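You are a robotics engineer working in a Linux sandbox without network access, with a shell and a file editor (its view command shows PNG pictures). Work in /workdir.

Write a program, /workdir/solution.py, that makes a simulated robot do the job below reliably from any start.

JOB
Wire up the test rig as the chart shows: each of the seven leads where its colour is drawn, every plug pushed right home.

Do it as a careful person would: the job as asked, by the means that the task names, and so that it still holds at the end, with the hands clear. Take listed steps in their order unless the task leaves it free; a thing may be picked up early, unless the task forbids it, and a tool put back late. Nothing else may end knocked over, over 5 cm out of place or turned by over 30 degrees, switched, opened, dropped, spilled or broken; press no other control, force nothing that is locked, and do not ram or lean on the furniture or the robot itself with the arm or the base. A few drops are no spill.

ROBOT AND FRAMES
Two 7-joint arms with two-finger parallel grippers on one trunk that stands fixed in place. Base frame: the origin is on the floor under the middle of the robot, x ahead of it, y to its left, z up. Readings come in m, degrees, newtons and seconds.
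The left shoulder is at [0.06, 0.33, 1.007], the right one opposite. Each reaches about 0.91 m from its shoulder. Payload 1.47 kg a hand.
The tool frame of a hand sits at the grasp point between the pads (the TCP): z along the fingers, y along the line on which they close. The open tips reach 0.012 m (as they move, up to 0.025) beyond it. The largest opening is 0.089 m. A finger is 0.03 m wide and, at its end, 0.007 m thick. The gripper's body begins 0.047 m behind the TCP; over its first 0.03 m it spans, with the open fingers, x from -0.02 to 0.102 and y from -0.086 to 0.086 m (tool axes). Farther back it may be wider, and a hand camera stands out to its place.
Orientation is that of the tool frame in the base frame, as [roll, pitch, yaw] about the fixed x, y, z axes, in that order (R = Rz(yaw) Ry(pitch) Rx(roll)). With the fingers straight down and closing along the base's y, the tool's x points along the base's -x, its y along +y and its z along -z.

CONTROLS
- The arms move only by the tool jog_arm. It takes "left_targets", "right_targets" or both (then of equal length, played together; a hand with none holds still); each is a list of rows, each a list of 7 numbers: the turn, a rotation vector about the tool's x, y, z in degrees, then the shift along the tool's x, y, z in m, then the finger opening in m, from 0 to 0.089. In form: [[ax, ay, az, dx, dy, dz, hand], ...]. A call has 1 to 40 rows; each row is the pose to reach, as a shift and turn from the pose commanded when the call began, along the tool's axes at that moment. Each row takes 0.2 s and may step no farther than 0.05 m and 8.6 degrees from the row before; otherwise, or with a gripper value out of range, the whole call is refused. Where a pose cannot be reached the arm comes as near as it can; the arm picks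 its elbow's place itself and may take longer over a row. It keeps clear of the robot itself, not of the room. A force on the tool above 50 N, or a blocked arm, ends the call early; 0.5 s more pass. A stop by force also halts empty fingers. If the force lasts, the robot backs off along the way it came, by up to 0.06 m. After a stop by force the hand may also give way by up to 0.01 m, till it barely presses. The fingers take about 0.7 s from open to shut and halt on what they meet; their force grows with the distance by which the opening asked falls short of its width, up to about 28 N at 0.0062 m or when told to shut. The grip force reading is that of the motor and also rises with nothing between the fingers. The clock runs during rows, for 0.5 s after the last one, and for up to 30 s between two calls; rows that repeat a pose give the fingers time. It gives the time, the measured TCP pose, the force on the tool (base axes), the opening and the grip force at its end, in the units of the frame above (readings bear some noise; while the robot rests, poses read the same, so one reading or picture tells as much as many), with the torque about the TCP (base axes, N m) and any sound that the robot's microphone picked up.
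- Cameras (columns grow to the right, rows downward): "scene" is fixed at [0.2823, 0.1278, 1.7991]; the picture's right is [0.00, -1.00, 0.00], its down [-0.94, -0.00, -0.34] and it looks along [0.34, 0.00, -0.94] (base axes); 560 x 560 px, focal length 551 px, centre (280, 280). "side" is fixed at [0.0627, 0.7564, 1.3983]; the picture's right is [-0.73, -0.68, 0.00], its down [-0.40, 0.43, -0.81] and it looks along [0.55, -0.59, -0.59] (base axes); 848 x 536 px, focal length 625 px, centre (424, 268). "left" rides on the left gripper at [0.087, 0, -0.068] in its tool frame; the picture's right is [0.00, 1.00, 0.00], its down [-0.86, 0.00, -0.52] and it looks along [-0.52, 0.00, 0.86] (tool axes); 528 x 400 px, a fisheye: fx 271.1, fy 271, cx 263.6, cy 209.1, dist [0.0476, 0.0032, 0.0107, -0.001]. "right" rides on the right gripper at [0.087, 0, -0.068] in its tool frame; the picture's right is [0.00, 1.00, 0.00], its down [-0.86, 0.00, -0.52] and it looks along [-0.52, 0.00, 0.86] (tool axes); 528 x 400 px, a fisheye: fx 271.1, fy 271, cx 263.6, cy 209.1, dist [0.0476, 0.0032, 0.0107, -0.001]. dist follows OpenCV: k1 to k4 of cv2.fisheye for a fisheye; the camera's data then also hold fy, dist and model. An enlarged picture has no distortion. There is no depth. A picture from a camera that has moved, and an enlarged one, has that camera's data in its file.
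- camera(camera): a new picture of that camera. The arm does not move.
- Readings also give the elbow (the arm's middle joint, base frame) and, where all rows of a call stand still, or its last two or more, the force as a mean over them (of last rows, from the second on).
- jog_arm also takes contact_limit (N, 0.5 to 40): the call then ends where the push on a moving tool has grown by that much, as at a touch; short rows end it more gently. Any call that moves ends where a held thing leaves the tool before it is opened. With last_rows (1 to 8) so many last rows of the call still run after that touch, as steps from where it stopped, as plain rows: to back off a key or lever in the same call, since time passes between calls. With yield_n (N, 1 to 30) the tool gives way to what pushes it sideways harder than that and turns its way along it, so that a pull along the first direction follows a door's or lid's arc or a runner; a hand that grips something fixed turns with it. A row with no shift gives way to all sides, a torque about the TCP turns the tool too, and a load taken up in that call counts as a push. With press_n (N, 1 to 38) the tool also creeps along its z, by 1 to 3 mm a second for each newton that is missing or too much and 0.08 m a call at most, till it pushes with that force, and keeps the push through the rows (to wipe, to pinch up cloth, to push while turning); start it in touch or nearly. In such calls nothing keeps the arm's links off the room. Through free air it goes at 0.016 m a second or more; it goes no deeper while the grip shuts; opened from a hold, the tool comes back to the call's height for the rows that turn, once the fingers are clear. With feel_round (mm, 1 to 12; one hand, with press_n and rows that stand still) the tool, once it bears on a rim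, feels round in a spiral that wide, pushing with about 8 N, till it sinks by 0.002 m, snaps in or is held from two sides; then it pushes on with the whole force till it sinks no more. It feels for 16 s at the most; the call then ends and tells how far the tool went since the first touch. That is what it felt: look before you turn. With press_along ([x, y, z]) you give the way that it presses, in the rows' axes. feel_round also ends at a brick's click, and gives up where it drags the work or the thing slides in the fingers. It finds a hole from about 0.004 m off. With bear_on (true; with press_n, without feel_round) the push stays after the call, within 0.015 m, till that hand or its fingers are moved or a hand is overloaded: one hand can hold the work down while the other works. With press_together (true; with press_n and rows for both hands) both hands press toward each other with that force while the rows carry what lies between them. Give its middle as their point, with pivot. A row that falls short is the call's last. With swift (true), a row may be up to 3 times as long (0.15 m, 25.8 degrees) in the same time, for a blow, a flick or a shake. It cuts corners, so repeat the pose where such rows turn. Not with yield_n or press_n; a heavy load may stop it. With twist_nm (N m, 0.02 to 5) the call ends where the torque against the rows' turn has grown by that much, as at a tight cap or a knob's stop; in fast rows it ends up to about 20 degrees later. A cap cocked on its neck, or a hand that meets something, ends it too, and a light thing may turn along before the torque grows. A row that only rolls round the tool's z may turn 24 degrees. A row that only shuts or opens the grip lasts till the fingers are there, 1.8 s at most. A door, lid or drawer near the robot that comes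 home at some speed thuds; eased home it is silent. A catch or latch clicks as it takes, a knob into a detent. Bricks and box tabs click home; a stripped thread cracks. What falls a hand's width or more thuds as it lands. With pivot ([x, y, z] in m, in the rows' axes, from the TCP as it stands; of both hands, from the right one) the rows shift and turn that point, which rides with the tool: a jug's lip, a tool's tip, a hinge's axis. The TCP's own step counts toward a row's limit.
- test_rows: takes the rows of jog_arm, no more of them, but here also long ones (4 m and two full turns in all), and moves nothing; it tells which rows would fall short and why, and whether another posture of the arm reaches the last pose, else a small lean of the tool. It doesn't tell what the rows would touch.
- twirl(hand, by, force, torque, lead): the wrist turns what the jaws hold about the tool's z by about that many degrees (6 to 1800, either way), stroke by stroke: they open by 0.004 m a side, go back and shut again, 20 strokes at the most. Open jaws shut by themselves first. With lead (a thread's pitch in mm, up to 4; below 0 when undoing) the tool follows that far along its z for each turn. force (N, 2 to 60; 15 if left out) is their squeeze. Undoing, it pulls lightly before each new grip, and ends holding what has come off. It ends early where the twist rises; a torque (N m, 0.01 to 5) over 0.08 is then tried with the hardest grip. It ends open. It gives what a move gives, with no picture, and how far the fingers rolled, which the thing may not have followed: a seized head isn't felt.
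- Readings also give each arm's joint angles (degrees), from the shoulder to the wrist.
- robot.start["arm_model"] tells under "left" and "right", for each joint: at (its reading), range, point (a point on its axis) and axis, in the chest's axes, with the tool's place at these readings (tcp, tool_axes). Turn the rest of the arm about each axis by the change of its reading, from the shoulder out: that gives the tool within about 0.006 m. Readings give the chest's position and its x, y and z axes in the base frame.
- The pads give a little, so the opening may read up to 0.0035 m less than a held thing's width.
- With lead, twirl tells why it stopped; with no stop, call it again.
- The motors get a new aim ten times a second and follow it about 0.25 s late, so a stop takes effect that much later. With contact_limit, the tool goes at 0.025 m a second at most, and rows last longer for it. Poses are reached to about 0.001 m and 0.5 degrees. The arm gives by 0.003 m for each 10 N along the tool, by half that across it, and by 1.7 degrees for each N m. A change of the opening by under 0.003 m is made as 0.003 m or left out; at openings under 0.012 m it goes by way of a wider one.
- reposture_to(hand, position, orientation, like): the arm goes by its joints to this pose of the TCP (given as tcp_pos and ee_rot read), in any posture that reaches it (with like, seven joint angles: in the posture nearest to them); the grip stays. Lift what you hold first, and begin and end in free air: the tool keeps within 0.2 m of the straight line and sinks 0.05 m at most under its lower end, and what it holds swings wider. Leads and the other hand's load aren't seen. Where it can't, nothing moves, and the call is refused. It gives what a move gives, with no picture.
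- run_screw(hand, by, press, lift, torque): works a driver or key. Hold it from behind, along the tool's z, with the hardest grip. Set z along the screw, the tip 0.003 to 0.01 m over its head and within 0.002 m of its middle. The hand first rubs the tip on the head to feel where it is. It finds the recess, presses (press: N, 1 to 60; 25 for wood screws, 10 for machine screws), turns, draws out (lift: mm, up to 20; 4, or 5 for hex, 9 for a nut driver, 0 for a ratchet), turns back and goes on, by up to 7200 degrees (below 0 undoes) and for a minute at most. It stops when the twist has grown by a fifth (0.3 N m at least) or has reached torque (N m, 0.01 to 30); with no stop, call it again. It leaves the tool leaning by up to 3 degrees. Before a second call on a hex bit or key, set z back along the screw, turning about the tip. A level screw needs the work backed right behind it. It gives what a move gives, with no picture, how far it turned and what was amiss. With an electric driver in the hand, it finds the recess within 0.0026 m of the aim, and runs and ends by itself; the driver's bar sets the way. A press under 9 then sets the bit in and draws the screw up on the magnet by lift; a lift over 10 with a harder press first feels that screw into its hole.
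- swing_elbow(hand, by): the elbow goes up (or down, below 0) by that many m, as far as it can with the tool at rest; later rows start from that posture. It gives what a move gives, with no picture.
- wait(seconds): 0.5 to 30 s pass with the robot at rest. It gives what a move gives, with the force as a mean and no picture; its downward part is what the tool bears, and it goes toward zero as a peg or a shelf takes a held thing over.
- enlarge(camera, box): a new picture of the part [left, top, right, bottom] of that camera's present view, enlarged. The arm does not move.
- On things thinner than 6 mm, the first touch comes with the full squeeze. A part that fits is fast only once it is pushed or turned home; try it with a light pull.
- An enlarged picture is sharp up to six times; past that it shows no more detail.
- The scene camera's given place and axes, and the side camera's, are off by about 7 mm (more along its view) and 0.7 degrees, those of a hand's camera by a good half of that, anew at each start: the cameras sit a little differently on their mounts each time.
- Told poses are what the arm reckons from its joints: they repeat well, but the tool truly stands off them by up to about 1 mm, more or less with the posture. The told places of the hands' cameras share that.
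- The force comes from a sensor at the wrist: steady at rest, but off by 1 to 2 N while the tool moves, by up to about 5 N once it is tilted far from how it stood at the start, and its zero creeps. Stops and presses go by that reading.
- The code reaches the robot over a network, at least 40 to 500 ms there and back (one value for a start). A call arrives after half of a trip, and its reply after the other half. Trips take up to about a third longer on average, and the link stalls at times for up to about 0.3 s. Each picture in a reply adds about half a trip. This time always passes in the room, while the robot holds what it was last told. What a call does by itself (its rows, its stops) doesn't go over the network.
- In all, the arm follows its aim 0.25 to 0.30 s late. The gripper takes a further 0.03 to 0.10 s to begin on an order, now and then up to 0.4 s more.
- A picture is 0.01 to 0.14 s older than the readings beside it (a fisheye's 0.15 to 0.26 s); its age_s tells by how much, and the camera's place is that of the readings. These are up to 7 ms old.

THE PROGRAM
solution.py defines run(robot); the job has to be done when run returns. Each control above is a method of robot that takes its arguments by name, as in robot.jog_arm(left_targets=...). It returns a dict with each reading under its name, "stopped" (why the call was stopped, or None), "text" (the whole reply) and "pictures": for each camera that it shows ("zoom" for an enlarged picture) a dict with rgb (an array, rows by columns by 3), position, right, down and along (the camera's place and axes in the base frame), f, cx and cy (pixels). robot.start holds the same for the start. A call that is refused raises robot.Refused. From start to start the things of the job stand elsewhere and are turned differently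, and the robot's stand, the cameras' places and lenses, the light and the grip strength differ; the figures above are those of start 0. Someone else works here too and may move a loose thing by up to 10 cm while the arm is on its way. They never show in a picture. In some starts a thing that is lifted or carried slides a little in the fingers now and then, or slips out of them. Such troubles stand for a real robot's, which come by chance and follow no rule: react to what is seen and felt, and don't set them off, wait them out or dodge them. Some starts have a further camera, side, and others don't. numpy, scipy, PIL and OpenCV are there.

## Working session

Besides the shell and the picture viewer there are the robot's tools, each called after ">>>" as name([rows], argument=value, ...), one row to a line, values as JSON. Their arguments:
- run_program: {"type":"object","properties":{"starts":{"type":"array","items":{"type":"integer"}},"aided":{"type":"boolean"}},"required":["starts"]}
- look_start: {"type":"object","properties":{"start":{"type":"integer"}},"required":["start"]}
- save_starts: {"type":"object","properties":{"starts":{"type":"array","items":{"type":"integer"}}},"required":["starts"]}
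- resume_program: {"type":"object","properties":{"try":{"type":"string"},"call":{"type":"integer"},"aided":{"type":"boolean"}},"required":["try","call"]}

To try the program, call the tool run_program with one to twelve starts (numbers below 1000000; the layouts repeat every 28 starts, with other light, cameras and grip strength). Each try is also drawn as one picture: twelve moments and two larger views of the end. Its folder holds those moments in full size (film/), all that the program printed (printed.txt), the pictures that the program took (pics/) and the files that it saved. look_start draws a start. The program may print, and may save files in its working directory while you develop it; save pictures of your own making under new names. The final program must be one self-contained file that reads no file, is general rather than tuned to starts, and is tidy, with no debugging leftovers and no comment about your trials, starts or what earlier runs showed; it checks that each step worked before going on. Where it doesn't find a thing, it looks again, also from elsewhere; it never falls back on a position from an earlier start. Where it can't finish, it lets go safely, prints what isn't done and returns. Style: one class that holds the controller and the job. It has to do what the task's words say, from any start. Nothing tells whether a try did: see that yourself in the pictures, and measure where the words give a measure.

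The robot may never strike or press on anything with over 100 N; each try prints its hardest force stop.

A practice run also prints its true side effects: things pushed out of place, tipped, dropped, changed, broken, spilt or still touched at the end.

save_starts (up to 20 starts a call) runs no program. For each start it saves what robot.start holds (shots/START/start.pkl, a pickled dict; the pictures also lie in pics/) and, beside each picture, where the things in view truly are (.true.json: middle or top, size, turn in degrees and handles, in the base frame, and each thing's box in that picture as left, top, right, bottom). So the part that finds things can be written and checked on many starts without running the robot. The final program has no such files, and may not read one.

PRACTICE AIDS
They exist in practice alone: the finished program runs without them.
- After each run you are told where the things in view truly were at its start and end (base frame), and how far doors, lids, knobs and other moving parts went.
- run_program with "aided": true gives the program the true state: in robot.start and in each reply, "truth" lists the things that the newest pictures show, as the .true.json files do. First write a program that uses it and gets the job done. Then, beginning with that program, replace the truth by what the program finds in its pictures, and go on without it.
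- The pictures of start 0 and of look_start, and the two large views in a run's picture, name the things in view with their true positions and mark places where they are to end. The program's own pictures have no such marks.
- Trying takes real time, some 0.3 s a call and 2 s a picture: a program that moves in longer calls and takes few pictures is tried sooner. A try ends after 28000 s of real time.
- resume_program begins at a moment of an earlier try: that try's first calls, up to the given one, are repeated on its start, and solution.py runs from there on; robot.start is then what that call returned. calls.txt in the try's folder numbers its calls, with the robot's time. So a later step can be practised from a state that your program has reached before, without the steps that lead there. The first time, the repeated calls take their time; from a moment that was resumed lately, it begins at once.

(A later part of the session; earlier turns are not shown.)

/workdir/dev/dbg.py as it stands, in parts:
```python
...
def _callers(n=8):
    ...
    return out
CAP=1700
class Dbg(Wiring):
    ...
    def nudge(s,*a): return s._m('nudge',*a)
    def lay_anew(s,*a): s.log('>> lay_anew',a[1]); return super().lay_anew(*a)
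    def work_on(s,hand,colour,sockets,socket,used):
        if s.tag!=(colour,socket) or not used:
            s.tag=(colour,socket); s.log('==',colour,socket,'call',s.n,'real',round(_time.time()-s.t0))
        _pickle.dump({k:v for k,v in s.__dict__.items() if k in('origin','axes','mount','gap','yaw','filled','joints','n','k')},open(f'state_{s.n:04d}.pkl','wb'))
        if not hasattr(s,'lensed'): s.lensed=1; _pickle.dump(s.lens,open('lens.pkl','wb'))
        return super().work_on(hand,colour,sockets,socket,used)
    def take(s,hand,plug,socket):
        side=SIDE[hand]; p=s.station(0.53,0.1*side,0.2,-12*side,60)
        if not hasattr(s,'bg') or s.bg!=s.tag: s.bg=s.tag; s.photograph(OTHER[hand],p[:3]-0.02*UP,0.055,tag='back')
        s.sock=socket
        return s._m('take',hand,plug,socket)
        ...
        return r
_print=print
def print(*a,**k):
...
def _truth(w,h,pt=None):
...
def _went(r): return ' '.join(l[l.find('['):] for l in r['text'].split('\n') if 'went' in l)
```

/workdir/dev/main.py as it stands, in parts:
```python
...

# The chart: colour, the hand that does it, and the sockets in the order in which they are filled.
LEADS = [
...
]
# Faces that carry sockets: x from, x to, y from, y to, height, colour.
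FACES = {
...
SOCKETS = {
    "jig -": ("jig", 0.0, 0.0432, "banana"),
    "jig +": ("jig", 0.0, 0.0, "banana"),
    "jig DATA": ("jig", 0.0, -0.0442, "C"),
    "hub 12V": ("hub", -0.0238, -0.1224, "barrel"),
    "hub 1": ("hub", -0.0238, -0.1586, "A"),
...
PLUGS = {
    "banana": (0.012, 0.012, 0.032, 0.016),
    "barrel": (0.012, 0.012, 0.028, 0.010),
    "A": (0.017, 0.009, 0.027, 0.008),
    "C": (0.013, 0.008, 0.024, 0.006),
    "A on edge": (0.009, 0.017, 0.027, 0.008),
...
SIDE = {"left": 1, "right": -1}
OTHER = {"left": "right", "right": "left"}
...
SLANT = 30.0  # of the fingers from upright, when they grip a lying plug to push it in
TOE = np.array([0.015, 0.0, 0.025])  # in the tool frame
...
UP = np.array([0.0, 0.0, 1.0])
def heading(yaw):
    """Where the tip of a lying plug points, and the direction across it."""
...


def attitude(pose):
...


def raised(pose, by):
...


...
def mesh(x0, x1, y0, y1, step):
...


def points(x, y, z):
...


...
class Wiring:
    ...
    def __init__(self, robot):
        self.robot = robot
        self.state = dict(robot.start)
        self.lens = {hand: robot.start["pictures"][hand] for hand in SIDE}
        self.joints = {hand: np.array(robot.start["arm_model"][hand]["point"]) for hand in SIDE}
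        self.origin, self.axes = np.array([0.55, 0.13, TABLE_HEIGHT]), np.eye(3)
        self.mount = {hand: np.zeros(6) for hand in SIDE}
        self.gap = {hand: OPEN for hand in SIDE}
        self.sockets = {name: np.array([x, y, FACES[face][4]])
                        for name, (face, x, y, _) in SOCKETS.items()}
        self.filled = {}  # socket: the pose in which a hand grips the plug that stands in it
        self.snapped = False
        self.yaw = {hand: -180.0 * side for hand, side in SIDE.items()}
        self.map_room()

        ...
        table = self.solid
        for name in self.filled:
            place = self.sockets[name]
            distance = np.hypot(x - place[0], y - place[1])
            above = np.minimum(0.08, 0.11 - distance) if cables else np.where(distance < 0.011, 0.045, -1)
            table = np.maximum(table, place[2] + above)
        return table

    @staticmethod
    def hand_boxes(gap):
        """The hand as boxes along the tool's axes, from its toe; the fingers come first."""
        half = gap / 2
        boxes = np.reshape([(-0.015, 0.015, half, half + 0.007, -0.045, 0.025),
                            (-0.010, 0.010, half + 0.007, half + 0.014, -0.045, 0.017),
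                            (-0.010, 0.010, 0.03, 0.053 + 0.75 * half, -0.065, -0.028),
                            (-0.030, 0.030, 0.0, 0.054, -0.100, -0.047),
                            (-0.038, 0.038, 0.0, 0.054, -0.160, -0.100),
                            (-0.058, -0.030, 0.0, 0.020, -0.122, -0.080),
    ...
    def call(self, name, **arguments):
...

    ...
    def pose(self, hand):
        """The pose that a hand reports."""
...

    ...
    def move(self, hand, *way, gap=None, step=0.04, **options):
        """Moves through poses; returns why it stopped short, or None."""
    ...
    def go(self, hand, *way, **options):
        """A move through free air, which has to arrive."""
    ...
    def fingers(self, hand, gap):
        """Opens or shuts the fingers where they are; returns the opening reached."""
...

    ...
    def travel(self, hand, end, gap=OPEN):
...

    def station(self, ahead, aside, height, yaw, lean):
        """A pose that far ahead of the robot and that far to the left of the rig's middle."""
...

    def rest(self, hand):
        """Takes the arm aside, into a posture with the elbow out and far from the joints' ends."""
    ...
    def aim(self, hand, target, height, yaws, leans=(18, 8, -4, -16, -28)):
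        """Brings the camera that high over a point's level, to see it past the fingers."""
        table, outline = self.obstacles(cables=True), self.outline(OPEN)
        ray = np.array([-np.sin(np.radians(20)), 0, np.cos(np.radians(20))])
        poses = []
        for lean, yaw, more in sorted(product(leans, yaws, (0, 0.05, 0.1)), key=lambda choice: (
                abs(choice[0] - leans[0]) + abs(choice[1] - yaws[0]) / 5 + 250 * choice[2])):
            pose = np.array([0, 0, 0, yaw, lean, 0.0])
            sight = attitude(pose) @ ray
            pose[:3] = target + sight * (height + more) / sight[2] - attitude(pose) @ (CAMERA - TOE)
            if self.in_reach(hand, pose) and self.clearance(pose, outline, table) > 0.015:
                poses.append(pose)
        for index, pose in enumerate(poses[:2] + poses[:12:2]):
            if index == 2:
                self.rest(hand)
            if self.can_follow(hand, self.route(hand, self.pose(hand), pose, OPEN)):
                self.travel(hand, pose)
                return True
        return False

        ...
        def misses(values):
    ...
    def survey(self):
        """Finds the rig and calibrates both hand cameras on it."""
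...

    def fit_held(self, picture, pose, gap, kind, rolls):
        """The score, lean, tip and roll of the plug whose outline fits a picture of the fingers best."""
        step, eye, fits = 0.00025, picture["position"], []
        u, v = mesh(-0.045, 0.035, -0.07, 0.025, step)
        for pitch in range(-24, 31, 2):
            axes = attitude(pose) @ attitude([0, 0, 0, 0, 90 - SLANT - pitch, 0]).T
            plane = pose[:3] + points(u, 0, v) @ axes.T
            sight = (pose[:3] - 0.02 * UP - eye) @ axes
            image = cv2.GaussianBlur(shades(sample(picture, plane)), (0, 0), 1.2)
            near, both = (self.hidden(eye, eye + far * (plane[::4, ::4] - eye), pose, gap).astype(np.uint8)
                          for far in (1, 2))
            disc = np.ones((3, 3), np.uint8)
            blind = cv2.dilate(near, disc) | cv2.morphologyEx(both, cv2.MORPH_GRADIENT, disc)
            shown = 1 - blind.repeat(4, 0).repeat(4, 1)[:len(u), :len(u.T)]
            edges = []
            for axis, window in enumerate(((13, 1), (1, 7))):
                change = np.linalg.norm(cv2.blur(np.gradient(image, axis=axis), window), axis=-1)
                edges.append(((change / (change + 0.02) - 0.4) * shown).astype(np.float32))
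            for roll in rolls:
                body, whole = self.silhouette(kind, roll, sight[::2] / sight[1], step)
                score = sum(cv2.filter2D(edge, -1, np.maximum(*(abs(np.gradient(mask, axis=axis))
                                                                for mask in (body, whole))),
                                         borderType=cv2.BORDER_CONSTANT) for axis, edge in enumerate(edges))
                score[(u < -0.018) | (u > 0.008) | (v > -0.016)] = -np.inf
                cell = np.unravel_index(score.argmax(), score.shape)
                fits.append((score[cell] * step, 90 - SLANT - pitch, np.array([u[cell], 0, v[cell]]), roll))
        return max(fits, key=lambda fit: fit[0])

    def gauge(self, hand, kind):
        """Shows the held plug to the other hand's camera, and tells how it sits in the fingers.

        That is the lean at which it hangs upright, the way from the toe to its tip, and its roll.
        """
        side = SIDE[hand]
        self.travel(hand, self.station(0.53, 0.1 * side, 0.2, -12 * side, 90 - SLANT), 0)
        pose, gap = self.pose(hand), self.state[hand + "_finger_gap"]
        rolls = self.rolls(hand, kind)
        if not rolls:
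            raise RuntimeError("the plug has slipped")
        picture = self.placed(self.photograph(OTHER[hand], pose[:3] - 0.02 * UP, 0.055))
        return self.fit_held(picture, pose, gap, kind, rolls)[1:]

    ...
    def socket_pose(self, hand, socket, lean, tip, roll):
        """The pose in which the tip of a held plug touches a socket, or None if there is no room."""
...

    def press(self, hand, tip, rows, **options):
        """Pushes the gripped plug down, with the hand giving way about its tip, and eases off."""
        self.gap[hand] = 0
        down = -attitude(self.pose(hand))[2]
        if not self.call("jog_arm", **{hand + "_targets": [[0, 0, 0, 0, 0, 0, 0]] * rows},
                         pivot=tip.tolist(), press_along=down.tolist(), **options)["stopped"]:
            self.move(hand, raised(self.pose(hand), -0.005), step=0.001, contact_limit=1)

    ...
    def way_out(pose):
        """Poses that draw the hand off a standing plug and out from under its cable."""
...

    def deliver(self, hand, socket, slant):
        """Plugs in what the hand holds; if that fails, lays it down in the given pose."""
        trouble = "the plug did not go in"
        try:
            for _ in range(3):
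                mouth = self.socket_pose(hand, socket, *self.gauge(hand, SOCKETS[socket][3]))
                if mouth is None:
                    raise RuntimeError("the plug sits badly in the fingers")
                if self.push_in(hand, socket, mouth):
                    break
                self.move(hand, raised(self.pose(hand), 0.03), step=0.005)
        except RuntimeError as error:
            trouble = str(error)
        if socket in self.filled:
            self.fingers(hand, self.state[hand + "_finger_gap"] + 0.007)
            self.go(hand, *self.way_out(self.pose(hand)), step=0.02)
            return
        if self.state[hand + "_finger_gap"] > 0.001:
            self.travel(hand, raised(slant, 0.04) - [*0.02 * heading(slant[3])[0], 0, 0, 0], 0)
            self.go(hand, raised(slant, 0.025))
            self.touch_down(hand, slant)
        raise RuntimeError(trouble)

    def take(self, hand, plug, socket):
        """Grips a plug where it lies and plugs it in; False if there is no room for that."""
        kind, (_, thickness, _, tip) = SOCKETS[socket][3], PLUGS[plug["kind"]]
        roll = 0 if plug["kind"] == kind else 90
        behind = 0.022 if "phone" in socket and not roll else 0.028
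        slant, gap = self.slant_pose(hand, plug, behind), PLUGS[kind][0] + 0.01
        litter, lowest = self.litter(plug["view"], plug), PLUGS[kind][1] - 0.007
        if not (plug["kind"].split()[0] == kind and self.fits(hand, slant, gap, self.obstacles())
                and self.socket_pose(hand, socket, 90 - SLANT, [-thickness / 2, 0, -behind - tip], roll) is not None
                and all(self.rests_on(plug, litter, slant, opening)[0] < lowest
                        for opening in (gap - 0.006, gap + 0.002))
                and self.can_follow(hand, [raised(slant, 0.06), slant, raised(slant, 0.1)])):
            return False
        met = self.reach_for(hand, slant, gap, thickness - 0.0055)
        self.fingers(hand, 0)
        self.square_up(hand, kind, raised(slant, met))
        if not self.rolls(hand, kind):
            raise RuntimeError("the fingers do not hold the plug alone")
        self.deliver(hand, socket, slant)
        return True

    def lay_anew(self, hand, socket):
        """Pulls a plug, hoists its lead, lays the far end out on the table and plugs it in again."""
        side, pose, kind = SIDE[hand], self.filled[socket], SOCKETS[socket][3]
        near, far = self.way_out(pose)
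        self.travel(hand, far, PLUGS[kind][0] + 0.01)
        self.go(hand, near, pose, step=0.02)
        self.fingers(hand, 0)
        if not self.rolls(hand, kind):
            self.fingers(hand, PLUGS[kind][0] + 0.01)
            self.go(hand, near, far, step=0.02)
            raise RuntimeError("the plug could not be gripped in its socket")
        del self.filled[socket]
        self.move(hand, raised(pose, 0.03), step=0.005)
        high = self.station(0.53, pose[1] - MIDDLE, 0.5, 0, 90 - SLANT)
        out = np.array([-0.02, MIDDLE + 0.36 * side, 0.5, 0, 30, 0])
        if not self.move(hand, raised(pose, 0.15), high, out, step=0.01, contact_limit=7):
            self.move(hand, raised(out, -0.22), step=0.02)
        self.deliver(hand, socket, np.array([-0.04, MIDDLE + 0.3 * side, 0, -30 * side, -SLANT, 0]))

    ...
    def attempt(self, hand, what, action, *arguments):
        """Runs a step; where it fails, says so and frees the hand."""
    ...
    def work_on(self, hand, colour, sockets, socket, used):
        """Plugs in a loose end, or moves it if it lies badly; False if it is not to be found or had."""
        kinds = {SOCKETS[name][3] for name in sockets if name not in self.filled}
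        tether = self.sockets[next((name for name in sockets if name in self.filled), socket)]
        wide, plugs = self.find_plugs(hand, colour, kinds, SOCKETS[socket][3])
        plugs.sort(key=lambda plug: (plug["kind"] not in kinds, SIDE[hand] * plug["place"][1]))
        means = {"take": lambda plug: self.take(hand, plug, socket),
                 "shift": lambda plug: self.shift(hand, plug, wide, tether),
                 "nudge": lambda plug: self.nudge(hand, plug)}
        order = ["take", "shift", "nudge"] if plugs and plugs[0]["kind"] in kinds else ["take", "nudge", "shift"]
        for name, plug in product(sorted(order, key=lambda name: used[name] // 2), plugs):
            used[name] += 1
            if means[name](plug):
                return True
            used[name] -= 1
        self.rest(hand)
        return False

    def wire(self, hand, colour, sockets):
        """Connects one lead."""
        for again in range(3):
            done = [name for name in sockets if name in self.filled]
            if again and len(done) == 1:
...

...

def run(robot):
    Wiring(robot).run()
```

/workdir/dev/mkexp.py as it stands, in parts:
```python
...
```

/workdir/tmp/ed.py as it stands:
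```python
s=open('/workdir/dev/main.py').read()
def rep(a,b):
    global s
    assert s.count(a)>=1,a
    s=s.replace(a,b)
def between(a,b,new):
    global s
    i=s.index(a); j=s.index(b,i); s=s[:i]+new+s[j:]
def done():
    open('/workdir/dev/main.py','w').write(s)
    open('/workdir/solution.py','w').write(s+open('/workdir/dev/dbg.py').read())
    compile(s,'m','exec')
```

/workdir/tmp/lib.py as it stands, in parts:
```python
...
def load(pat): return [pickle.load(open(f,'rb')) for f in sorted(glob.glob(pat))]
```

```bash
cd /workdir && cat > dev/x15.py <<'EOF'
def exp(w):
    h='right'; w.yaw[h]=w.pose(h)[3]
    log=w.log; w.log=lambda *a:None
    w.travel(h,np.array([-0.05,-0.2,0.2,0,50,0]))
    for S in SOCKS:
        place=w.sockets[S]; kind=SOCKETS[S][3]; W_,T_,L_,tip=PLUGS[kind]
        firm=np.array([*place+[0.011,0,0.030],0,60,0]); near,far=w.way_out(firm)
        w.travel(h,far,W_+0.008); w.go(h,near,firm,step=0.02)
        for lean,beyond,behind in VAR:
            g=np.array([*place+[T_/2+beyond*1e-3,0,behind*1e-3],0,lean,0])
            lift=max(0,0.030*np.sin(np.radians(lean+5))+0.001-behind*1e-3)
            if lift:   # draw the plug out a little so that the heel is free
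                w.move(h,firm,step=0.005); w.fingers(h,0); z=w.pose(h)[2]
                w.move(h,raised(firm,0.02),step=0.004); w.move(h,raised(firm,tip+0.002)); 
                w.call('jog_arm',right_targets=[[0]*7]*3,press_n=9,feel_round=3,press_along=(-attitude(firm)[2]).tolist())
                w.move(h,raised(w.pose(h),-0.003),step=0.001,contact_limit=1)
                up=w.pose(h)[2]-z; g[2]+=up; w.fingers(h,W_+0.006)
            else: up=0
            w.move(h,g,step=0.005); w.move(h,g); gap=w.fingers(h,0); p=w.pose(h); A=attitude(p)
            x,z=mesh(-T_/2,T_/2,0,L_,0.00025); q=(points(x,0,z+up)+place-p[:3])@A
            m=(q[...,0]<0)&(q[...,0]>-0.03)&(q[...,2]<0); c=q[m].mean(0); r=np.linalg.norm(q[m]-c,axis=-1).mean()
            out=[]
            for a in (4,-8,4):
                w.call('jog_arm',right_targets=[[0,a*k/4,0,0,0,0,0] for k in (1,2,3,4)],pivot=(c+TOE).tolist())
                F=np.array(w.state[h+'_wrist_force']); T=np.array(w.state[h+'_wrist_torque'])
                out.append((T-np.cross(A@(c+TOE),F))[1])
            log(S,lean,beyond,behind,f"up {up*1e3:.1f} at",np.round((p[:3]-place)*1e3,1),f"gap {gap*1e3:.1f} area {m.sum()/16:.0f} r {r*1e3:.1f} torque",np.round(out,3),f"=> {abs(out[0]-out[1])/2:.3f}",_truth(w,h)[-20:])
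            w.fingers(h,W_+0.006)
        w.move(h,firm,step=0.005); w.go(h,near,far,step=0.02)
SOCKS=['jig DATA','hub 1']
VAR=[(60,6,29),(60,3,29),(60,0,28.5),(60,-1,28.5),(50,0,26),(60,0,26),(60,0,24),(50,0,22)]
EOF
python dev/mkexp.py runs/021_start5/state_0290.pkl dev/x15.py
```

```text
(no output)
```

>>> resume_program(try="021_start5", call=290, aided=true)

```text
start 5: the program ran to its end; ended at 950 s after 179 calls; force stops 0; side effects: none; picture: runs/033_start5/film.png
truly, at the start (base frame, m): black lead middle [0.708, 0.189, 0.753]; black plug middle [0.58, 0.203, 0.756], turned -89.0 degrees; black plug middle [0.58, 0.169, 0.756], turned -89.0 degrees; red lead middle [0.625, 0.293, 0.753]; red plug middle [0.497, 0.3, 0.756], turned -84.0 degrees; red plug middle [0.501, 0.266, 0.756], turned -84.0 degrees; yellow lead middle [0.707, 0.308, 0.753]; yellow plug middle [0.581, 0.338, 0.756], turned -95.0 degrees; yellow plug middle [0.578, 0.304, 0.756], turned -95.0 degrees; grey lead middle [0.71, 0.433, 0.753]; grey plug middle [0.584, 0.429, 0.756], turned -80.0 degrees; grey plug middle [0.59, 0.395, 0.756], turned -80.0 degrees; white lead middle [0.713, -0.193, 0.756]; white plug middle [0.587, -0.196, 0.754], turned -60.0 degrees; white plug middle [0.603, -0.226, 0.754], turned -60.0 degrees; blue lead middle [0.664, -0.255, 0.752]
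truly, at the end (base frame, m): black lead middle [0.663, 0.09, 0.842]; black plug middle [0.567, 0.125, 0.795], turned -90.0 degrees; black plug middle [0.667, 0.094, 0.831], turned 2.0 degrees; red lead middle [0.733, 0.074, 0.862]; red plug middle [0.667, 0.007, 0.803], turned 179.0 degrees; red plug middle [0.667, 0.128, 0.829], turned -89.0 degrees; yellow lead middle [0.669, 0.053, 0.857]; yellow plug middle [0.667, -0.031, 0.803], turned -180.0 degrees; yellow plug middle [0.567, 0.082, 0.795], turned -89.0 degrees; grey lead middle [0.592, 0.064, 0.871]; grey plug middle [0.543, -0.04, 0.794], turned -180.0 degrees; grey plug middle [0.667, 0.058, 0.83], turned -89.0 degrees; white lead middle [0.514, -0.026, 0.795]; white plug middle [0.559, -0.07, 0.803], turned 33.0 degrees; white plug middle [0.598, 0.051, 0.791], turned -179.0 degrees; blue lead middle [0.664, -0.255, 0.752]
```

```bash
cd /workdir && cat runs/033_start5/log.txt | cut -c1-170
```

```text
jig DATA 60 6 29 up 0.0 at [10.2  0.8 29.6] gap 12.7 area 104 r 4.6 torque [-0.054 -0.183 -0.036] => 0.065 21. ] z 0.795 tilt 2
jig DATA 60 3 29 up 0.0 at [ 6.7  0.1 30.7] gap 13.2 area 44 r 3.0 torque [ 0.012 -0.192 -0.049] => 0.102 21.9] z 0.795 tilt 2
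jig DATA 60 0 28.5 up 0.0 at [ 3.6  0.  28.2] gap 13.2 area 25 r 2.2 torque [ 0.025 -0.109 -0.102] => 0.067 19.3] z 0.796 tilt 1
jig DATA 60 -1 28.5 up 0.0 at [ 3.1  0.1 28.3] gap 13.2 area 21 r 2.0 torque [-0.    -0.124 -0.063] => 0.062 19.7] z 0.795 tilt 2
jig DATA 50 0 26 up 0.0 at [ 4.1  0.2 25.6] gap 12.7 area 29 r 2.3 torque [-0.028 -0.209 -0.08 ] => 0.090 16.3] z 0.796 tilt 2
jig DATA 60 0 26 up 3.1 at [ 4.2 -0.2 28.3] gap 13.2 area 52 r 3.2 torque [-0.    -0.128 -0.089] => 0.064 16. ] z 0.801 tilt 2
jig DATA 60 0 24 up -2.9 at [ 5.9 -2.1 26.6] gap 13.2 area 42 r 2.9 torque [-0.086 -0.122 -0.113] => 0.018 10.3] z 0.803 tilt 6
jig DATA 50 0 22 up 0.3 at [ 3.5 -0.8 23.1] gap 0.0 area 44 r 2.8 torque [ 0.105 -0.127  0.057] => 0.116 7.6] z 0.792 tilt 90
hub 1 60 6 29 up 0.0 at [ 9.9  0.6 28.5] gap 16.8 area 147 r 5.5 torque [ 0.051 -0.283 -0.124] => 0.167 19.9] z 0.794 tilt 0
hub 1 60 3 29 up 0.0 at [ 7.6  0.7 29.1] gap 17.3 area 103 r 4.6 torque [ 0.02  -0.201 -0.116] => 0.111 20.3] z 0.794 tilt 1
hub 1 60 0 28.5 up 0.0 at [ 4.7  0.1 28.3] gap 17.3 area 65 r 3.6 torque [-0.014 -0.219 -0.174] => 0.103 19.7] z 0.794 tilt 1
hub 1 60 -1 28.5 up 0.0 at [ 3.2  0.  28.6] gap 17.3 area 42 r 2.9 torque [-0.126 -0.287 -0.106] => 0.081 20.1] z 0.794 tilt 1
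hub 1 50 0 26 up 0.0 at [ 4.6 -0.2 26.2] gap 17.3 area 60 r 3.3 torque [-0.079 -0.261 -0.144] => 0.091 17. ] z 0.794 tilt 1
hub 1 60 0 26 up 4.8 at [ 4.7  0.4 31.3] gap 17.3 area 81 r 4.1 torque [-0.099 -0.354 -0.182] => 0.128 18. ] z 0.799 tilt 1
hub 1 60 0 24 up -1.3 at [ 6.  -0.  26.3] gap 17.3 area 93 r 4.4 torque [-0.041 -0.381 -0.101] => 0.170 12.4] z 0.799 tilt 4
hub 1 50 0 22 up 1.9 at [ 3.8  0.1 23.5] gap 0.0 area 72 r 3.6 torque [-0.231 -0.117 -0.23 ] => 0.057 5.8] z 0.803 tilt 21
```

```bash
cd /workdir && cat > dev/x16.py <<'EOF'
def shove(w,h,shifts):
    A=attitude(w.pose(h))
    return w.call('jog_arm',**{h+'_targets':[[0,0,0,*np.array(s)@A,0] for s in shifts]})
def curve(w,h,home,tip,step=0.0015):
    w.move(h,raised(home,tip+0.002),step=0.004); w.move(h,raised(home,tip+0.001)); zero=np.array(w.state[h+'_wrist_force']); w.snapped=False
    out=[]; F=np.zeros(3); fw=heading(home[3])[0]; last=0
    for i in range(26):
        d=w.pose(h)-home
        s=np.array([*F[:2]*0.0003,-step])+0.25*step*fw*(F[2]>1.5)
        shove(w,h,[s]*2); F=(np.array(w.state[h+'_wrist_force'])-zero)@w.axes; d=w.pose(h)-home
        out.append(f"{(tip-d[2])*1e3:.1f}:{F[2]:.0f}"+('*' if w.snapped and not last else '')); last=w.snapped
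        if F[2]>(24 if not w.snapped else 19): break
    w.move(h,raised(w.pose(h),-0.003),step=0.001,contact_limit=1)
    return ' '.join(out)+f" | lat {np.round(d[:2]*1e3,1)} {np.round(F[:2],1)} rest {(tip-(w.pose(h)-home)[2])*1e3:.1f}"
def exp(w):
    h='right'; w.yaw[h]=w.pose(h)[3]
    log=w.log; w.log=lambda *a:None
    w.rest('left'); w.travel(h,np.array([-0.05,-0.2,0.2,0,50,0]))
    for S in ['jig DATA','hub 1','hub 12V','jig +']:
        place=w.sockets[S]; kind=SOCKETS[S][3]; W_,T_,L_,tip=PLUGS[kind]
        firm=np.array([*place+[0.011,0,0.030],0,60,0]); near,far=w.way_out(firm)
        w.travel(h,far,W_+0.008); w.go(h,near,firm,step=0.02); w.move(h,firm); w.fingers(h,0); home=w.pose(h)
        w.move(h,raised(home,0.012+tip),step=0.004)
        log(S,curve(w,h,home,tip,0.0015 if tip<0.012 else 0.002),_truth(w,h))
        w.fingers(h,W_+0.007); w.go(h,*w.way_out(w.pose(h)),step=0.02)
    place=w.sockets['hub 1']; g=np.array([*place+[0,0.009,0.027],90,45,0]); near,far=w.way_out(g)
    w.travel(h,far,0.02); w.go(h,near,g,step=0.02); w.move(h,g); log(w.fingers(h,0)); home=w.pose(h); del w.filled['hub 1']
    w.move(h,raised(home,0.03),step=0.004)
    for yaw in (-90,90):
        p3=w.sockets['hub 3']; m=np.array([*p3+(home[:3]-place)*[np.sign(yaw),np.sign(yaw),1],yaw,45,0])
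        w.travel(h,raised(m,0.03),0); w.move(h,raised(m,0.012)); w.snapped=False
        r=w.call('jog_arm',right_targets=[[0]*7]*3,press_n=24,feel_round=4,press_along=(-attitude(m)[2]).tolist())
        log(yaw,_went(r),w.snapped,np.round((w.pose(h)-m)*1e3,1)[:3],_truth(w,h))
        w.move(h,raised(w.pose(h),-0.003),step=0.001,contact_limit=1); w.move(h,raised(w.pose(h),0.03),step=0.004)
EOF
python dev/mkexp.py runs/021_start5/state_0290.pkl dev/x16.py
```

```text
(no output)
```

>>> resume_program(try="021_start5", call=290, aided=true)

```text
start 5: the program ran to its end; ended at 812 s after 122 calls; force stops 0; side effects: tr white lead a is still touched; picture: runs/034_start5/film.png
truly, at the start (base frame, m): black lead middle [0.708, 0.189, 0.753]; black plug middle [0.58, 0.203, 0.756], turned -89.0 degrees; black plug middle [0.58, 0.169, 0.756], turned -89.0 degrees; red lead middle [0.625, 0.293, 0.753]; red plug middle [0.497, 0.3, 0.756], turned -84.0 degrees; red plug middle [0.501, 0.266, 0.756], turned -84.0 degrees; yellow lead middle [0.707, 0.308, 0.753]; yellow plug middle [0.581, 0.338, 0.756], turned -95.0 degrees; yellow plug middle [0.578, 0.304, 0.756], turned -95.0 degrees; grey lead middle [0.71, 0.433, 0.753]; grey plug middle [0.584, 0.429, 0.756], turned -80.0 degrees; grey plug middle [0.59, 0.395, 0.756], turned -80.0 degrees; white lead middle [0.713, -0.193, 0.756]; white plug middle [0.587, -0.196, 0.754], turned -60.0 degrees; white plug middle [0.603, -0.226, 0.754], turned -60.0 degrees; blue lead middle [0.664, -0.255, 0.752]
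truly, at the end (base frame, m): black lead middle [0.663, 0.09, 0.842]; black plug middle [0.567, 0.125, 0.795], turned -90.0 degrees; black plug middle [0.667, 0.094, 0.831], turned 2.0 degrees; red lead middle [0.733, 0.075, 0.863]; red plug middle [0.667, 0.007, 0.803], turned 179.0 degrees; red plug middle [0.667, 0.128, 0.829], turned -89.0 degrees; yellow lead middle [0.669, 0.054, 0.857]; yellow plug middle [0.667, -0.031, 0.803], turned -180.0 degrees; yellow plug middle [0.567, 0.082, 0.795], turned -89.0 degrees; grey lead middle [0.587, 0.073, 0.849]; grey plug middle [0.543, -0.04, 0.794], turned -179.0 degrees; grey plug middle [0.667, 0.058, 0.83], turned -89.0 degrees; white lead middle [0.529, -0.068, 0.827]; white plug middle [0.544, -0.146, 0.824], turned -88.0 degrees; white plug middle [0.567, 0.038, 0.795], turned -91.0 degrees; blue lead middle [0.664, -0.255, 0.752]
```

```bash
cd /workdir && cat runs/034_start5/log.txt | cut -c1-330
```

```text
jig DATA -0.7:2 0.2:3 0.6:5 0.7:6 0.8:7 1.0:10 2.0:10 2.0:11 2.8:13 2.9:13 6.1:12* 6.1:13 6.0:16 6.1:18 6.0:21 | lat [-1.  -0.1] [-1.3 -0.6] rest 6.0 rel [-11.    0.3 -22.6] z 0.795 tilt 4
hub 1 -0.6:2 0.1:3 1.2:4 1.3:6 1.3:8 2.4:8 2.8:10 3.3:12 4.0:15 7.9:10* 7.9:13 7.9:15 7.9:19 | lat [-0.8  0.1] [-1.  -0.7] rest 8.0 rel [-12.1   0.1 -21.1] z 0.794 tilt 1
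hub 12V -0.1:0 1.3:2 1.8:3 2.2:4 2.7:5 3.3:7 3.9:7 4.7:10 5.1:12 5.3:13 5.6:15 9.7:10* 9.6:14 9.7:16 9.6:19 | lat [-0.7 -0.4] [1.  0.3] rest 9.7 rel [-11.8   0.1 -21.6] z 0.794 tilt 1
jig + 0.7:-0 2.5:0 3.8:2 4.6:4 5.3:6 8.7:3 9.8:6 10.0:8 10.4:9 10.5:11 11.0:14 11.4:15 15.5:12* 15.5:16 15.5:18 15.5:21 | lat [-1.  -0.1] [ 0.2 -1.2] rest 15.5 rel [-10.9   0.1 -22.4] z 0.795 tilt 1
0.0091
-90 [0.0002, 0.0011, -0.0085] True [-1.4  1.8  0.5] rel [ -0.    9.1 -18.2] z 0.794 tilt 0
90 [0.0004, -0.0018, -0.0078] True [-0.8 -1.1  0.7] rel [ -0.1  -7.5 -18.4] z 0.794 tilt 2
```

```bash
cd /workdir && cat tmp/g1.py; cat tmp/lib.py | head -40; time python tmp/g1.py 'runs/023_start*/p*_gauge.pkl' | tail -50 | cut -c1-150
```

```text
import sys,time
from ov import *
from multiprocessing import Pool
def one(f):
    w,p=loadp(f); pose,gap,kind,rolls=pickle.load(open(f[:-3]+'arg','rb'))
    t=time.time(); fit=w.fit_held(p,pose,gap,kind,rolls); t=time.time()-t
    tr=[x for x in truths(w,p) if np.linalg.norm(x[1]-pose[:3])<0.04]
    sc,lean,tip,roll=fit; axes=attitude(pose)@attitude([0,0,0,0,lean,0]).T
    c=pose[:3]+axes@(tip+[0,0,(PLUGS[kind][2]+PLUGS[kind][3])/2])
    txt=f"{f[9:-10]} {p['job'][0][:3]} s{sc*1e3:.0f} l{lean} tip {tip[0]*1e3:.1f} {tip[2]*1e3:.1f} r{roll:.0f}"
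    bad=False
    if tr:
        e=(c-tr[0][1])*1e3; txt+=f" | tilt {tr[0][3]} err {e[0]:.1f} {e[1]:.1f} {e[2]:.1f}"; bad=abs(abs(lean-pose[4])-tr[0][3])>3 or max(abs(e[[0,2]]))>2.5
    return txt+(' BAD' if bad else ''),overlay(w,p,pose,kind,fit,300,txt[:30]),bad,t
if __name__=='__main__':
    fs=sorted(sum((glob.glob(a) for a in sys.argv[1:]),[]))
    with Pool(2) as P: R=P.map(one,fs)
    for r in R: print(r[0])
    print('bad',sum(r[2] for r in R),'of',len(R),'time',np.mean([r[3] for r in R]))
    ims=[r[1] for r in R if r[2]][:15]
    if ims:
        while len(ims)%5: ims.append(ims[0]*0)
        cv2.imwrite('/workdir/tmp/m.png',np.vstack([np.hstack(ims[i:i+5]) for i in range(0,len(ims),5)]))
import sys; sys.path.insert(0,'/workdir/dev')
from base import *
import glob, json
def ortho(pic,c,size,res,z,yaw=0):
    """rows: +x up, cols: +y left"""
    a=(np.arange(int(size[0]/res))+.5)*res; b=(np.arange(int(size[1]/res))+.5)*res
    X,Y=np.meshgrid(size[0]/2-a,size[1]/2-b,indexing='ij')
    cs,sn=np.cos(np.radians(yaw)),np.sin(np.radians(yaw))
    P=np.stack([c[0]+cs*X-sn*Y,c[1]+sn*X+cs*Y,np.full_like(X,z)],-1)
    uv=project(pic,P).astype(np.float32)
    return cv2.remap(pic['rgb'],uv[...,0],uv[...,1],cv2.INTER_LINEAR)
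def save(f,rgb): cv2.imwrite(f,np.ascontiguousarray(rgb[:,:,::-1]))
def grid(ims,cols):
    ims=list(ims)
    while len(ims)%cols: ims.append(np.zeros_like(ims[0]))
    return np.vstack([np.hstack(ims[i:i+cols]) for i in range(0,len(ims),cols)])
def start(n): return pickle.load(open(f'/workdir/shots/{n}/start.pkl','rb'))
def load(pat): return [pickle.load(open(f,'rb')) for f in sorted(glob.glob(pat))]
start1/p012 bla s30 l60.0 tip -6.2 -43.3 r0 | tilt 1 err -0.8 0.3 1.6
start1/p037 bla s30 l60.0 tip -11.0 -46.0 r0 | tilt 1 err 0.3 0.4 0.9
start1/p066 bla s28 l60.0 tip -12.7 -46.0 r0 | tilt 0 err 0.3 0.2 1.4
start1/p070 bla s32 l58.0 tip -6.7 -41.0 r0 | tilt 1 err -0.5 0.3 1.4
start3/p012 bla s32 l62.0 tip -7.2 -45.5 r0 | tilt 1 err -1.9 0.6 -2.0
start3/p023 bla s30 l60.0 tip -6.7 -42.3 r0 | tilt 1 err -0.7 -0.4 1.2
start3/p028 red s36 l62.0 tip -6.7 -43.3 r0 | tilt 0 err -1.0 -0.0 0.7
start3/p035 red s33 l78.0 tip -2.7 -51.3 r0 | tilt 1 err -5.0 0.7 -5.6 BAD
start3/p040 yel s33 l60.0 tip -7.0 -43.5 r0 | tilt 1 err -1.0 0.0 0.7
start3/p047 yel s35 l60.0 tip -6.7 -41.8 r0 | tilt 0 err -0.8 -0.2 0.4
start3/p052 gre s23 l62.0 tip -6.5 -38.0 r0 | tilt 1 err -1.1 -0.0 0.4
start3/p057 gre s24 l60.0 tip -6.7 -36.5 r0 | tilt 1 err -0.6 -0.1 0.9
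start3/p064 whi s14 l68.0 tip -15.2 -16.0 r0 | tilt 2 err -11.1 -2.4 17.5 BAD
start3/p066 whi s15 l70.0 tip -9.0 -16.0 r0 | tilt 15 err -6.7 -1.4 14.4 BAD
start3/p068 whi s17 l42.0 tip 8.0 -16.8 r0 | tilt 19 err 9.2 1.8 13.0 BAD
start4/p013 bla s34 l60.0 tip -7.0 -44.5 r0 | tilt 1 err -1.5 -0.3 0.6
start4/p020 bla s34 l60.0 tip -7.0 -44.5 r0 | tilt 1 err -1.5 -0.8 0.5
start4/p025 red s37 l58.0 tip -8.5 -43.3 r0 | tilt 1 err -1.8 -0.0 0.7
start4/p027 red s37 l60.0 tip -13.0 -45.3 r0 | tilt 1 err -0.6 -0.8 0.4
start4/p029 red s37 l60.0 tip -12.7 -44.8 r0 | tilt 0 err -0.9 -0.9 0.4
start4/p035 red s35 l32.0 tip -9.7 -69.5 r0 | tilt 1 err 18.8 -4.1 -25.3 BAD
start4/p037 red s36 l60.0 tip -13.0 -48.2 r0 | tilt 1 err -1.6 -1.0 0.2
start4/p039 red s35 l60.0 tip -13.0 -48.0 r0 | tilt 1 err -0.7 -0.7 0.7
start4/p050 red s44 l58.0 tip 8.0 -57.8 r0 | tilt 0 err 14.2 -3.4 -14.9 BAD
start4/p052 red s36 l60.0 tip -12.7 -47.3 r0 | tilt 0 err -0.9 -1.1 0.4
start4/p054 red s35 l58.0 tip -13.2 -46.0 r0 | tilt 2 err -0.8 -0.2 0.7
start4/p056 red s34 l58.0 tip -13.5 -46.0 r0 | tilt 2 err -0.6 -0.4 0.3
start4/p061 red s38 l60.0 tip -6.7 -43.8 r0 | tilt 0 err -0.9 -0.4 -0.0
start4/p068 red s42 l50.0 tip 3.8 -60.3 r0 | tilt 1 err 15.5 -4.7 -16.5 BAD
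start4/p074 yel s37 l60.0 tip -7.0 -43.8 r0 | tilt 1 err -1.0 -0.1 0.8
start5/p011 bla s34 l58.0 tip -5.7 -43.3 r0 | tilt 0 err 0.8 0.6 -0.0
start5/p018 bla s34 l56.0 tip -7.5 -43.5 r0 | tilt 3 err 0.5 0.1 -0.3
start5/p023 red s34 l60.0 tip -5.0 -43.5 r0 | tilt 0 err 1.2 0.0 -0.3
start5/p034 red s35 l58.0 tip -6.0 -43.5 r0 | tilt 0 err 0.8 0.5 -0.3
start5/p039 yel s36 l60.0 tip -5.0 -44.5 r0 | tilt 0 err 1.1 0.0 0.2
start5/p044 yel s40 l60.0 tip -5.5 -47.3 r0 | tilt 1 err 0.7 -0.1 -0.3
start5/p049 gre s25 l62.0 tip -5.2 -38.3 r0 | tilt 1 err 0.4 -0.3 -0.9
start5/p064 gre s26 l58.0 tip -11.5 -40.0 r0 | tilt 1 err 0.3 -0.1 -0.5
start5/p074 gre s26 l54.0 tip -7.0 -30.8 r0 | tilt 4 err 0.6 1.8 -0.1
start5/p076 gre s24 l54.0 tip -14.0 -33.5 r0 | tilt 5 err 1.0 -0.1 -0.5
start5/p078 gre s25 l54.0 tip -13.7 -33.5 r0 | tilt 5 err 0.5 0.5 -0.7
start5/p084 gre s27 l58.0 tip -12.5 -39.8 r0 | tilt 1 err 0.8 -0.1 -0.2
bad 7 of 42 time 1.5658598400297619
real	0m38.481s
user	1m5.798s
sys	0m0.728s
```

View /workdir/tmp/m.png

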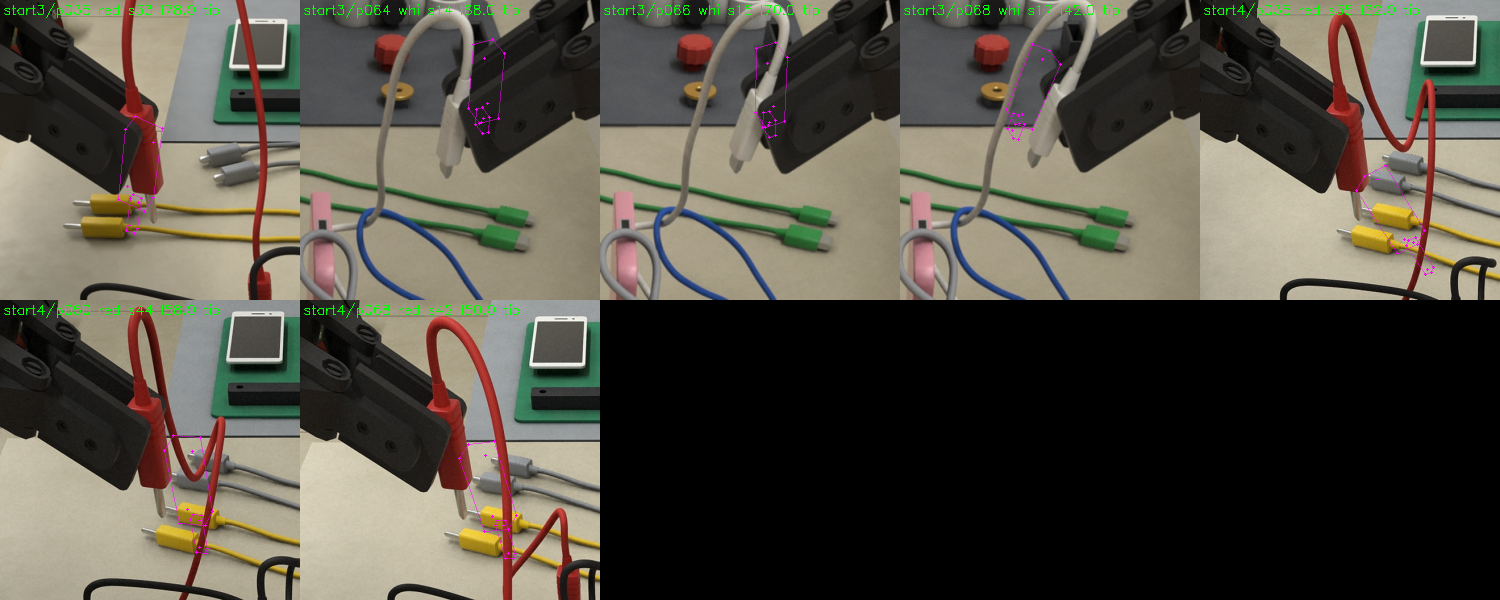

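```bash
cd /workdir && cp dev/main.py dev/main_v4.py && cat > tmp/e2.py <<'EOF'
import sys; sys.path.insert(0,'tmp')
from ed import *
between('# The chart: colour','# Faces that carry','''# The chart: each lead's colour and its sockets.
LEADS = {
    "red": ("supply +", "meter A"),
    "black": ("supply -", "jig -"),
    "yellow": ("jig +", "meter COM"),
    "grey": ("supply 12V", "hub 12V"),
    "white": ("jig DATA", "hub 1"),
    "green": ("purple phone", "hub 2"),
    "blue": ("pink phone", "hub 3"),
}
# What each hand fills. A cable arches away from the robot, so a socket comes after those behind it.
ORDER = {
    "left": ("supply +", "meter A", "supply -", "jig -", "supply 12V", "jig +", "meter COM", "hub 12V"),
    "right": ("jig DATA", "hub 1", "purple phone", "hub 2", "pink phone", "hub 3"),
}
''')
rep('''        self.snapped = False
        self.yaw =''','''        self.misses = {hand: [np.zeros(2)] for hand in SIDE}  # how far beside its aim each hole was
        self.snapped = False
        self.yaw =''')
rep('def fit_held(self, picture, pose, gap, kind, rolls):','def fit_held(self, picture, pose, gap, kind, rolls, reach):')
rep('''(change / (change + 0.02) - 0.4)''','''(change / (change + 0.012) - 0.4)''')
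rep('''score[(u < -0.018) | (u > 0.008) | (v > -0.016)] = -np.inf''','''score[(u < -0.016) | (u > 0.002) | (abs(v + reach) > 0.009)] = -np.inf''')
rep('def gauge(self, hand, kind):','def gauge(self, hand, kind, reach):')
rep('return self.fit_held(picture, pose, gap, kind, rolls)[1:]','return self.fit_held(picture, pose, gap, kind, rolls, reach)[1:]')
between('    def press(self, hand, tip','    @staticmethod\n    def way_out','''    def shove(self, hand, *shifts):
        """Shifts the gripping hand on from its last aim; returns the force that it then meets."""
        axes = attitude(self.pose(hand))
        rows = [[0, 0, 0, *(shift @ axes).tolist(), 0] for shift in (*shifts, shifts[-1])]
        self.call("jog_arm", **{hand + "_targets": rows})
        return self.force(hand)

    def force(self, hand):
        return np.array(self.state[hand + "_wrist_force"]) @ self.axes

    def plumb(self, hand):
        """The way to aim for a push straight down, since the arm creeps forward under load."""
        return 0.25 * heading(self.pose(hand)[3])[0] - UP

    def bear_down(self, hand, zero, rim, limit):
        """Pushes harder step by step till the plug snaps in or plainly bears on the rim.

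        Returns how far it sank in the last step.
        """
        sunk = 0
        for _ in range(16):
            force, height = self.force(hand) - zero, self.pose(hand)[2]
            if force[2] > (13 if self.snapped else limit) or force[2] > 9 and rim - height < 0.0011:
                break
            snapped = self.snapped
            step = self.plumb(hand) if force[2] > 1.5 else -UP
            self.shove(hand, 0.0025 * step + 0.0003 * force * (1 - UP))
            sunk = height - self.pose(hand)[2] + sunk * snapped
        return sunk

    def ease_off(self, hand):
        self.move(hand, raised(self.pose(hand), -0.003), step=0.001, contact_limit=1)

    def peck(self, hand, mouth, kind):
        """Feels for the hole by setting the tip down here and there, never dragging it.

        Returns the force reading in free air and the height of the rim once the tip has sunk in.
        """
        self.move(hand, raised(mouth, 0.005), step=0.008)
        zero = self.force(hand)
        self.move(hand, raised(mouth, -0.004), step=0.001, contact_limit=2)
        start = self.pose(hand)
        rim, aim, plumb = max(start[2], mouth[2] - 0.002), np.zeros(3), self.plumb(hand)
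        spacing = 0.0016 if kind in ("banana", "barrel") else 0.0009
        spots = sorted(([spacing * (x + y % 2 / 2), spacing * 0.87 * y, 0] for x in range(-4, 5) for y in range(-3, 4)),
                       key=lambda spot: np.hypot(spot[0], 1.2 * spot[1]))
        for index, spot in enumerate(spots[:13]):
            spot = spot + (rim - start[2]) * UP
            way = [spot + 0.003 * plumb, spot + 0.0055 * plumb]
            if index:
                free = aim - 0.0055 * plumb
                way = [free, free + 0.003 * UP, spot + 0.003 * UP, spot + 0.002 * UP, spot + 0.0007 * UP, spot] + way
            self.shove(hand, *(point - aim for point in way))
            aim, height = way[-1], self.pose(hand)[2]
            rim = max(rim, height) if index else rim
            if rim - height > 0.0006:
                return zero, rim
        return zero, None

    def push_in(self, hand, socket, mouth):
        """Pushes the gripped plug home from over its socket; tells whether it snapped in."""
        place, kind = self.sockets[socket], SOCKETS[socket][3]
        forward, sideways = heading(mouth[3])
        self.snapped = False
        aim = mouth + [*np.mean(self.misses[hand], axis=0), 0, 0, 0, 0]
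        self.travel(hand, raised(aim, 0.03), 0)
        zero, rim = self.peck(hand, aim, kind)
        sunk = 0 if rim is None else self.bear_down(hand, zero, rim, 21)
        self.ease_off(hand)
        pose = self.pose(hand)
        if self.snapped:
            self.misses[hand].append((pose - mouth)[:2])
        elif rim is None or rim - pose[2] < PLUGS[kind][3] - 0.0035:
            return False
        toe = place - 0.011 * forward + 0.032 * UP + ((pose[:3] - place) @ sideways) * sideways
        firm = np.array([*toe, mouth[3], 90 - SLANT, 0])
        self.fingers(hand, self.state[hand + "_finger_gap"] + 0.004)
        self.move(hand, firm, step=0.005)
        self.fingers(hand, 0)
        self.bear_down(hand, zero, np.inf, 23)
        self.ease_off(hand)
        if self.snapped:
            self.filled[socket] = firm
        return self.snapped

''')
rep('def deliver(self, hand, socket, slant):','def deliver(self, hand, socket, slant, behind):')
rep('''        trouble = "the plug did not go in"
        try:
            for _ in range(3):
                mouth = self.socket_pose(hand, socket, *self.gauge(hand, SOCKETS[socket][3]))''','''        trouble, kind = "the plug did not go in", SOCKETS[socket][3]
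        try:
            for _ in range(3):
                mouth = self.socket_pose(hand, socket, *self.gauge(hand, kind, behind + PLUGS[kind][3]))''')
rep('''        self.deliver(hand, socket, slant)
''','''        self.deliver(hand, socket, slant, behind)
''')
rep('''-30 * side, -SLANT, 0]))''','''-30 * side, -SLANT, 0]), 0.032)''')
between('    def wire(self','def run(robot)','''    def fill(self, hand, socket):
        """Gets the right plug into a socket, by one means after another."""
        colour, sockets = next(lead for lead in LEADS.items() if socket in lead[1])
        for again in range(3):
            done = [name for name in sockets if name in self.filled]
            if again and len(done) == 1:
                self.attempt(hand, f"{colour} lead", self.lay_anew, done[0])
            used = Counter()
            for _ in range(6):
                if socket in self.filled:
                    return
                if not self.attempt(hand, f"{colour} to {socket}", self.work_on, colour, sockets, socket, used):
                    break

    def run(self):
        self.survey()
        for hand, side in SIDE.items():
            self.travel(OTHER[hand], self.station(0.6, -0.19 * side, 0.25, 90 * side, 65))
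            for socket in ORDER[hand]:
                self.fill(hand, socket)
            for arm in SIDE:
                self.rest(arm)
        missing = [name for name in SOCKETS if name not in self.filled]
        print("Not plugged in: " + ", ".join(missing) if missing else "All leads are plugged in.")


''')
rep('''        kinds = {SOCKETS[name][3] for name in sockets if name not in self.filled}
''','''        self.rest(hand)
        kinds = {SOCKETS[name][3] for name in sockets if name not in self.filled}
''')
rep('''            used[name] -= 1
        self.rest(hand)
''','''            used[name] -= 1
''')
done()
d=open('dev/dbg.py').read()
i=d.index("    def take(s,hand,plug,socket):\n        side"); j=d.index('_print=print')
d=d[:i]+'''    def fit_held(s,picture,pose,gap,kind,rolls,reach):
        _pickle.dump((pose,gap,kind,rolls,reach),open(f'p{s.k:03d}_gauge.arg','wb'))
        r=super().fit_held(picture,pose,gap,kind,rolls,reach); tr=''
        c0=pose[:3]+attitude(pose)@attitude([0,0,0,0,r[1],0]).T@(r[2]+[0,0,(PLUGS[kind][2]+PLUGS[kind][3])/2])
        for x in s.truth or []:
            c=(np.array(x['centre'])-s.origin)@s.axes if 'plug' in x['name'] else 9
            if np.linalg.norm(c-pose[:3])<0.04: tr=f"true tilt {x['tilt']} err {np.round((c0-c)*1e3,1)}"
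        s.log(f'  held {r[0]*1e3:.0f} lean {r[1]:.0f} tip {r[2][0]*1e3:.1f} {r[2][2]*1e3:.1f} roll {r[3]:.0f}',tr)
        return r
    def shove(s,hand,*a):
        lg=s.log; s.log=lambda *a:None; sn=s.snapped
        try: F=super().shove(hand,*a)
        finally: del s.log
        d=(s.pose(hand)[:3]-s.mouth[:3])*1e3; F0=F-s.zero
        s.trace.append((f"({d[0]:.1f},{d[1]:.1f})" if len(a)>1 else '')+f"{-d[2]:.1f}:{F0[2]:.0f}"+('*' if s.snapped and not sn else ''))
        return F
    def force(s,hand):
        F=super().force(hand)
        if _callers()[0]=='peck': s.zero=F
        return F
    def push_in(s,hand,socket,mouth):
        s.mouth=mouth; s.trace=[]
        try: ok=super().push_in(hand,socket,mouth)
        finally: s.log('  PUSH',socket,'OK' if socket in s.filled else 'FAIL',' '.join(s.trace),'miss',np.round(s.misses[hand][-1]*1e3,1))
        return ok
    def ease_off(s,hand):
        s.trace.append('|'); return super().ease_off(hand)
'''+d[j:]
d=d.replace("'joints','n','k')","'joints','n','k','misses')").replace("CAP=1700","CAP=2400\nSKIP=()")
d=d.replace("    def lay_anew(s,*a)","    def fill(s,hand,socket):\n        if hand not in SKIP: return super().fill(hand,socket)\n    def lay_anew(s,*a)")
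open('dev/dbg.py','w').write(d)
EOF
python tmp/e2.py && sed -i 's/w,p=loadp(f); pose,gap,kind,rolls=pickle.load(open(f\[:-3\]+.arg.,.rb.))/w,p=loadp(f); pose,gap,kind,rolls,*re=pickle.load(open(f[:-3]+"arg","rb")); reach=re[0] if re else 0.028+PLUGS[kind][3]/; s/w.fit_held(p,pose,gap,kind,rolls)/w.fit_held(p,pose,gap,kind,rolls,reach)/' tmp/g1.py && python tmp/g1.py 'runs/023_start*/p*_gauge.pkl' | grep -E 'BAD|whi|bad' | cut -c1-150
```

```text
start3/p023 bla s40 l80.0 tip -2.5 -51.3 r0 | tilt 1 err -5.5 0.6 -5.3 BAD
start3/p035 red s43 l78.0 tip -2.7 -51.3 r0 | tilt 1 err -5.0 0.7 -5.6 BAD
start3/p064 whi s17 l60.0 tip -5.5 -31.0 r0 | tilt 2 err -1.5 -0.4 0.4
start3/p066 whi s17 l46.0 tip -6.2 -27.5 r0 | tilt 15 err -0.9 -0.2 0.1
start3/p068 whi s17 l40.0 tip -7.2 -25.8 r0 | tilt 19 err -1.9 -0.5 -0.3
start4/p035 red s45 l32.0 tip -2.0 -44.8 r0 | tilt 1 err 14.2 -3.0 0.2 BAD
start4/p037 red s44 l32.0 tip -1.0 -48.2 r0 | tilt 1 err 21.4 -5.9 2.6 BAD
start4/p039 red s43 l32.0 tip -1.2 -48.8 r0 | tilt 1 err 22.2 -5.7 2.3 BAD
bad 5 of 42 time 2.1406882887794856
```

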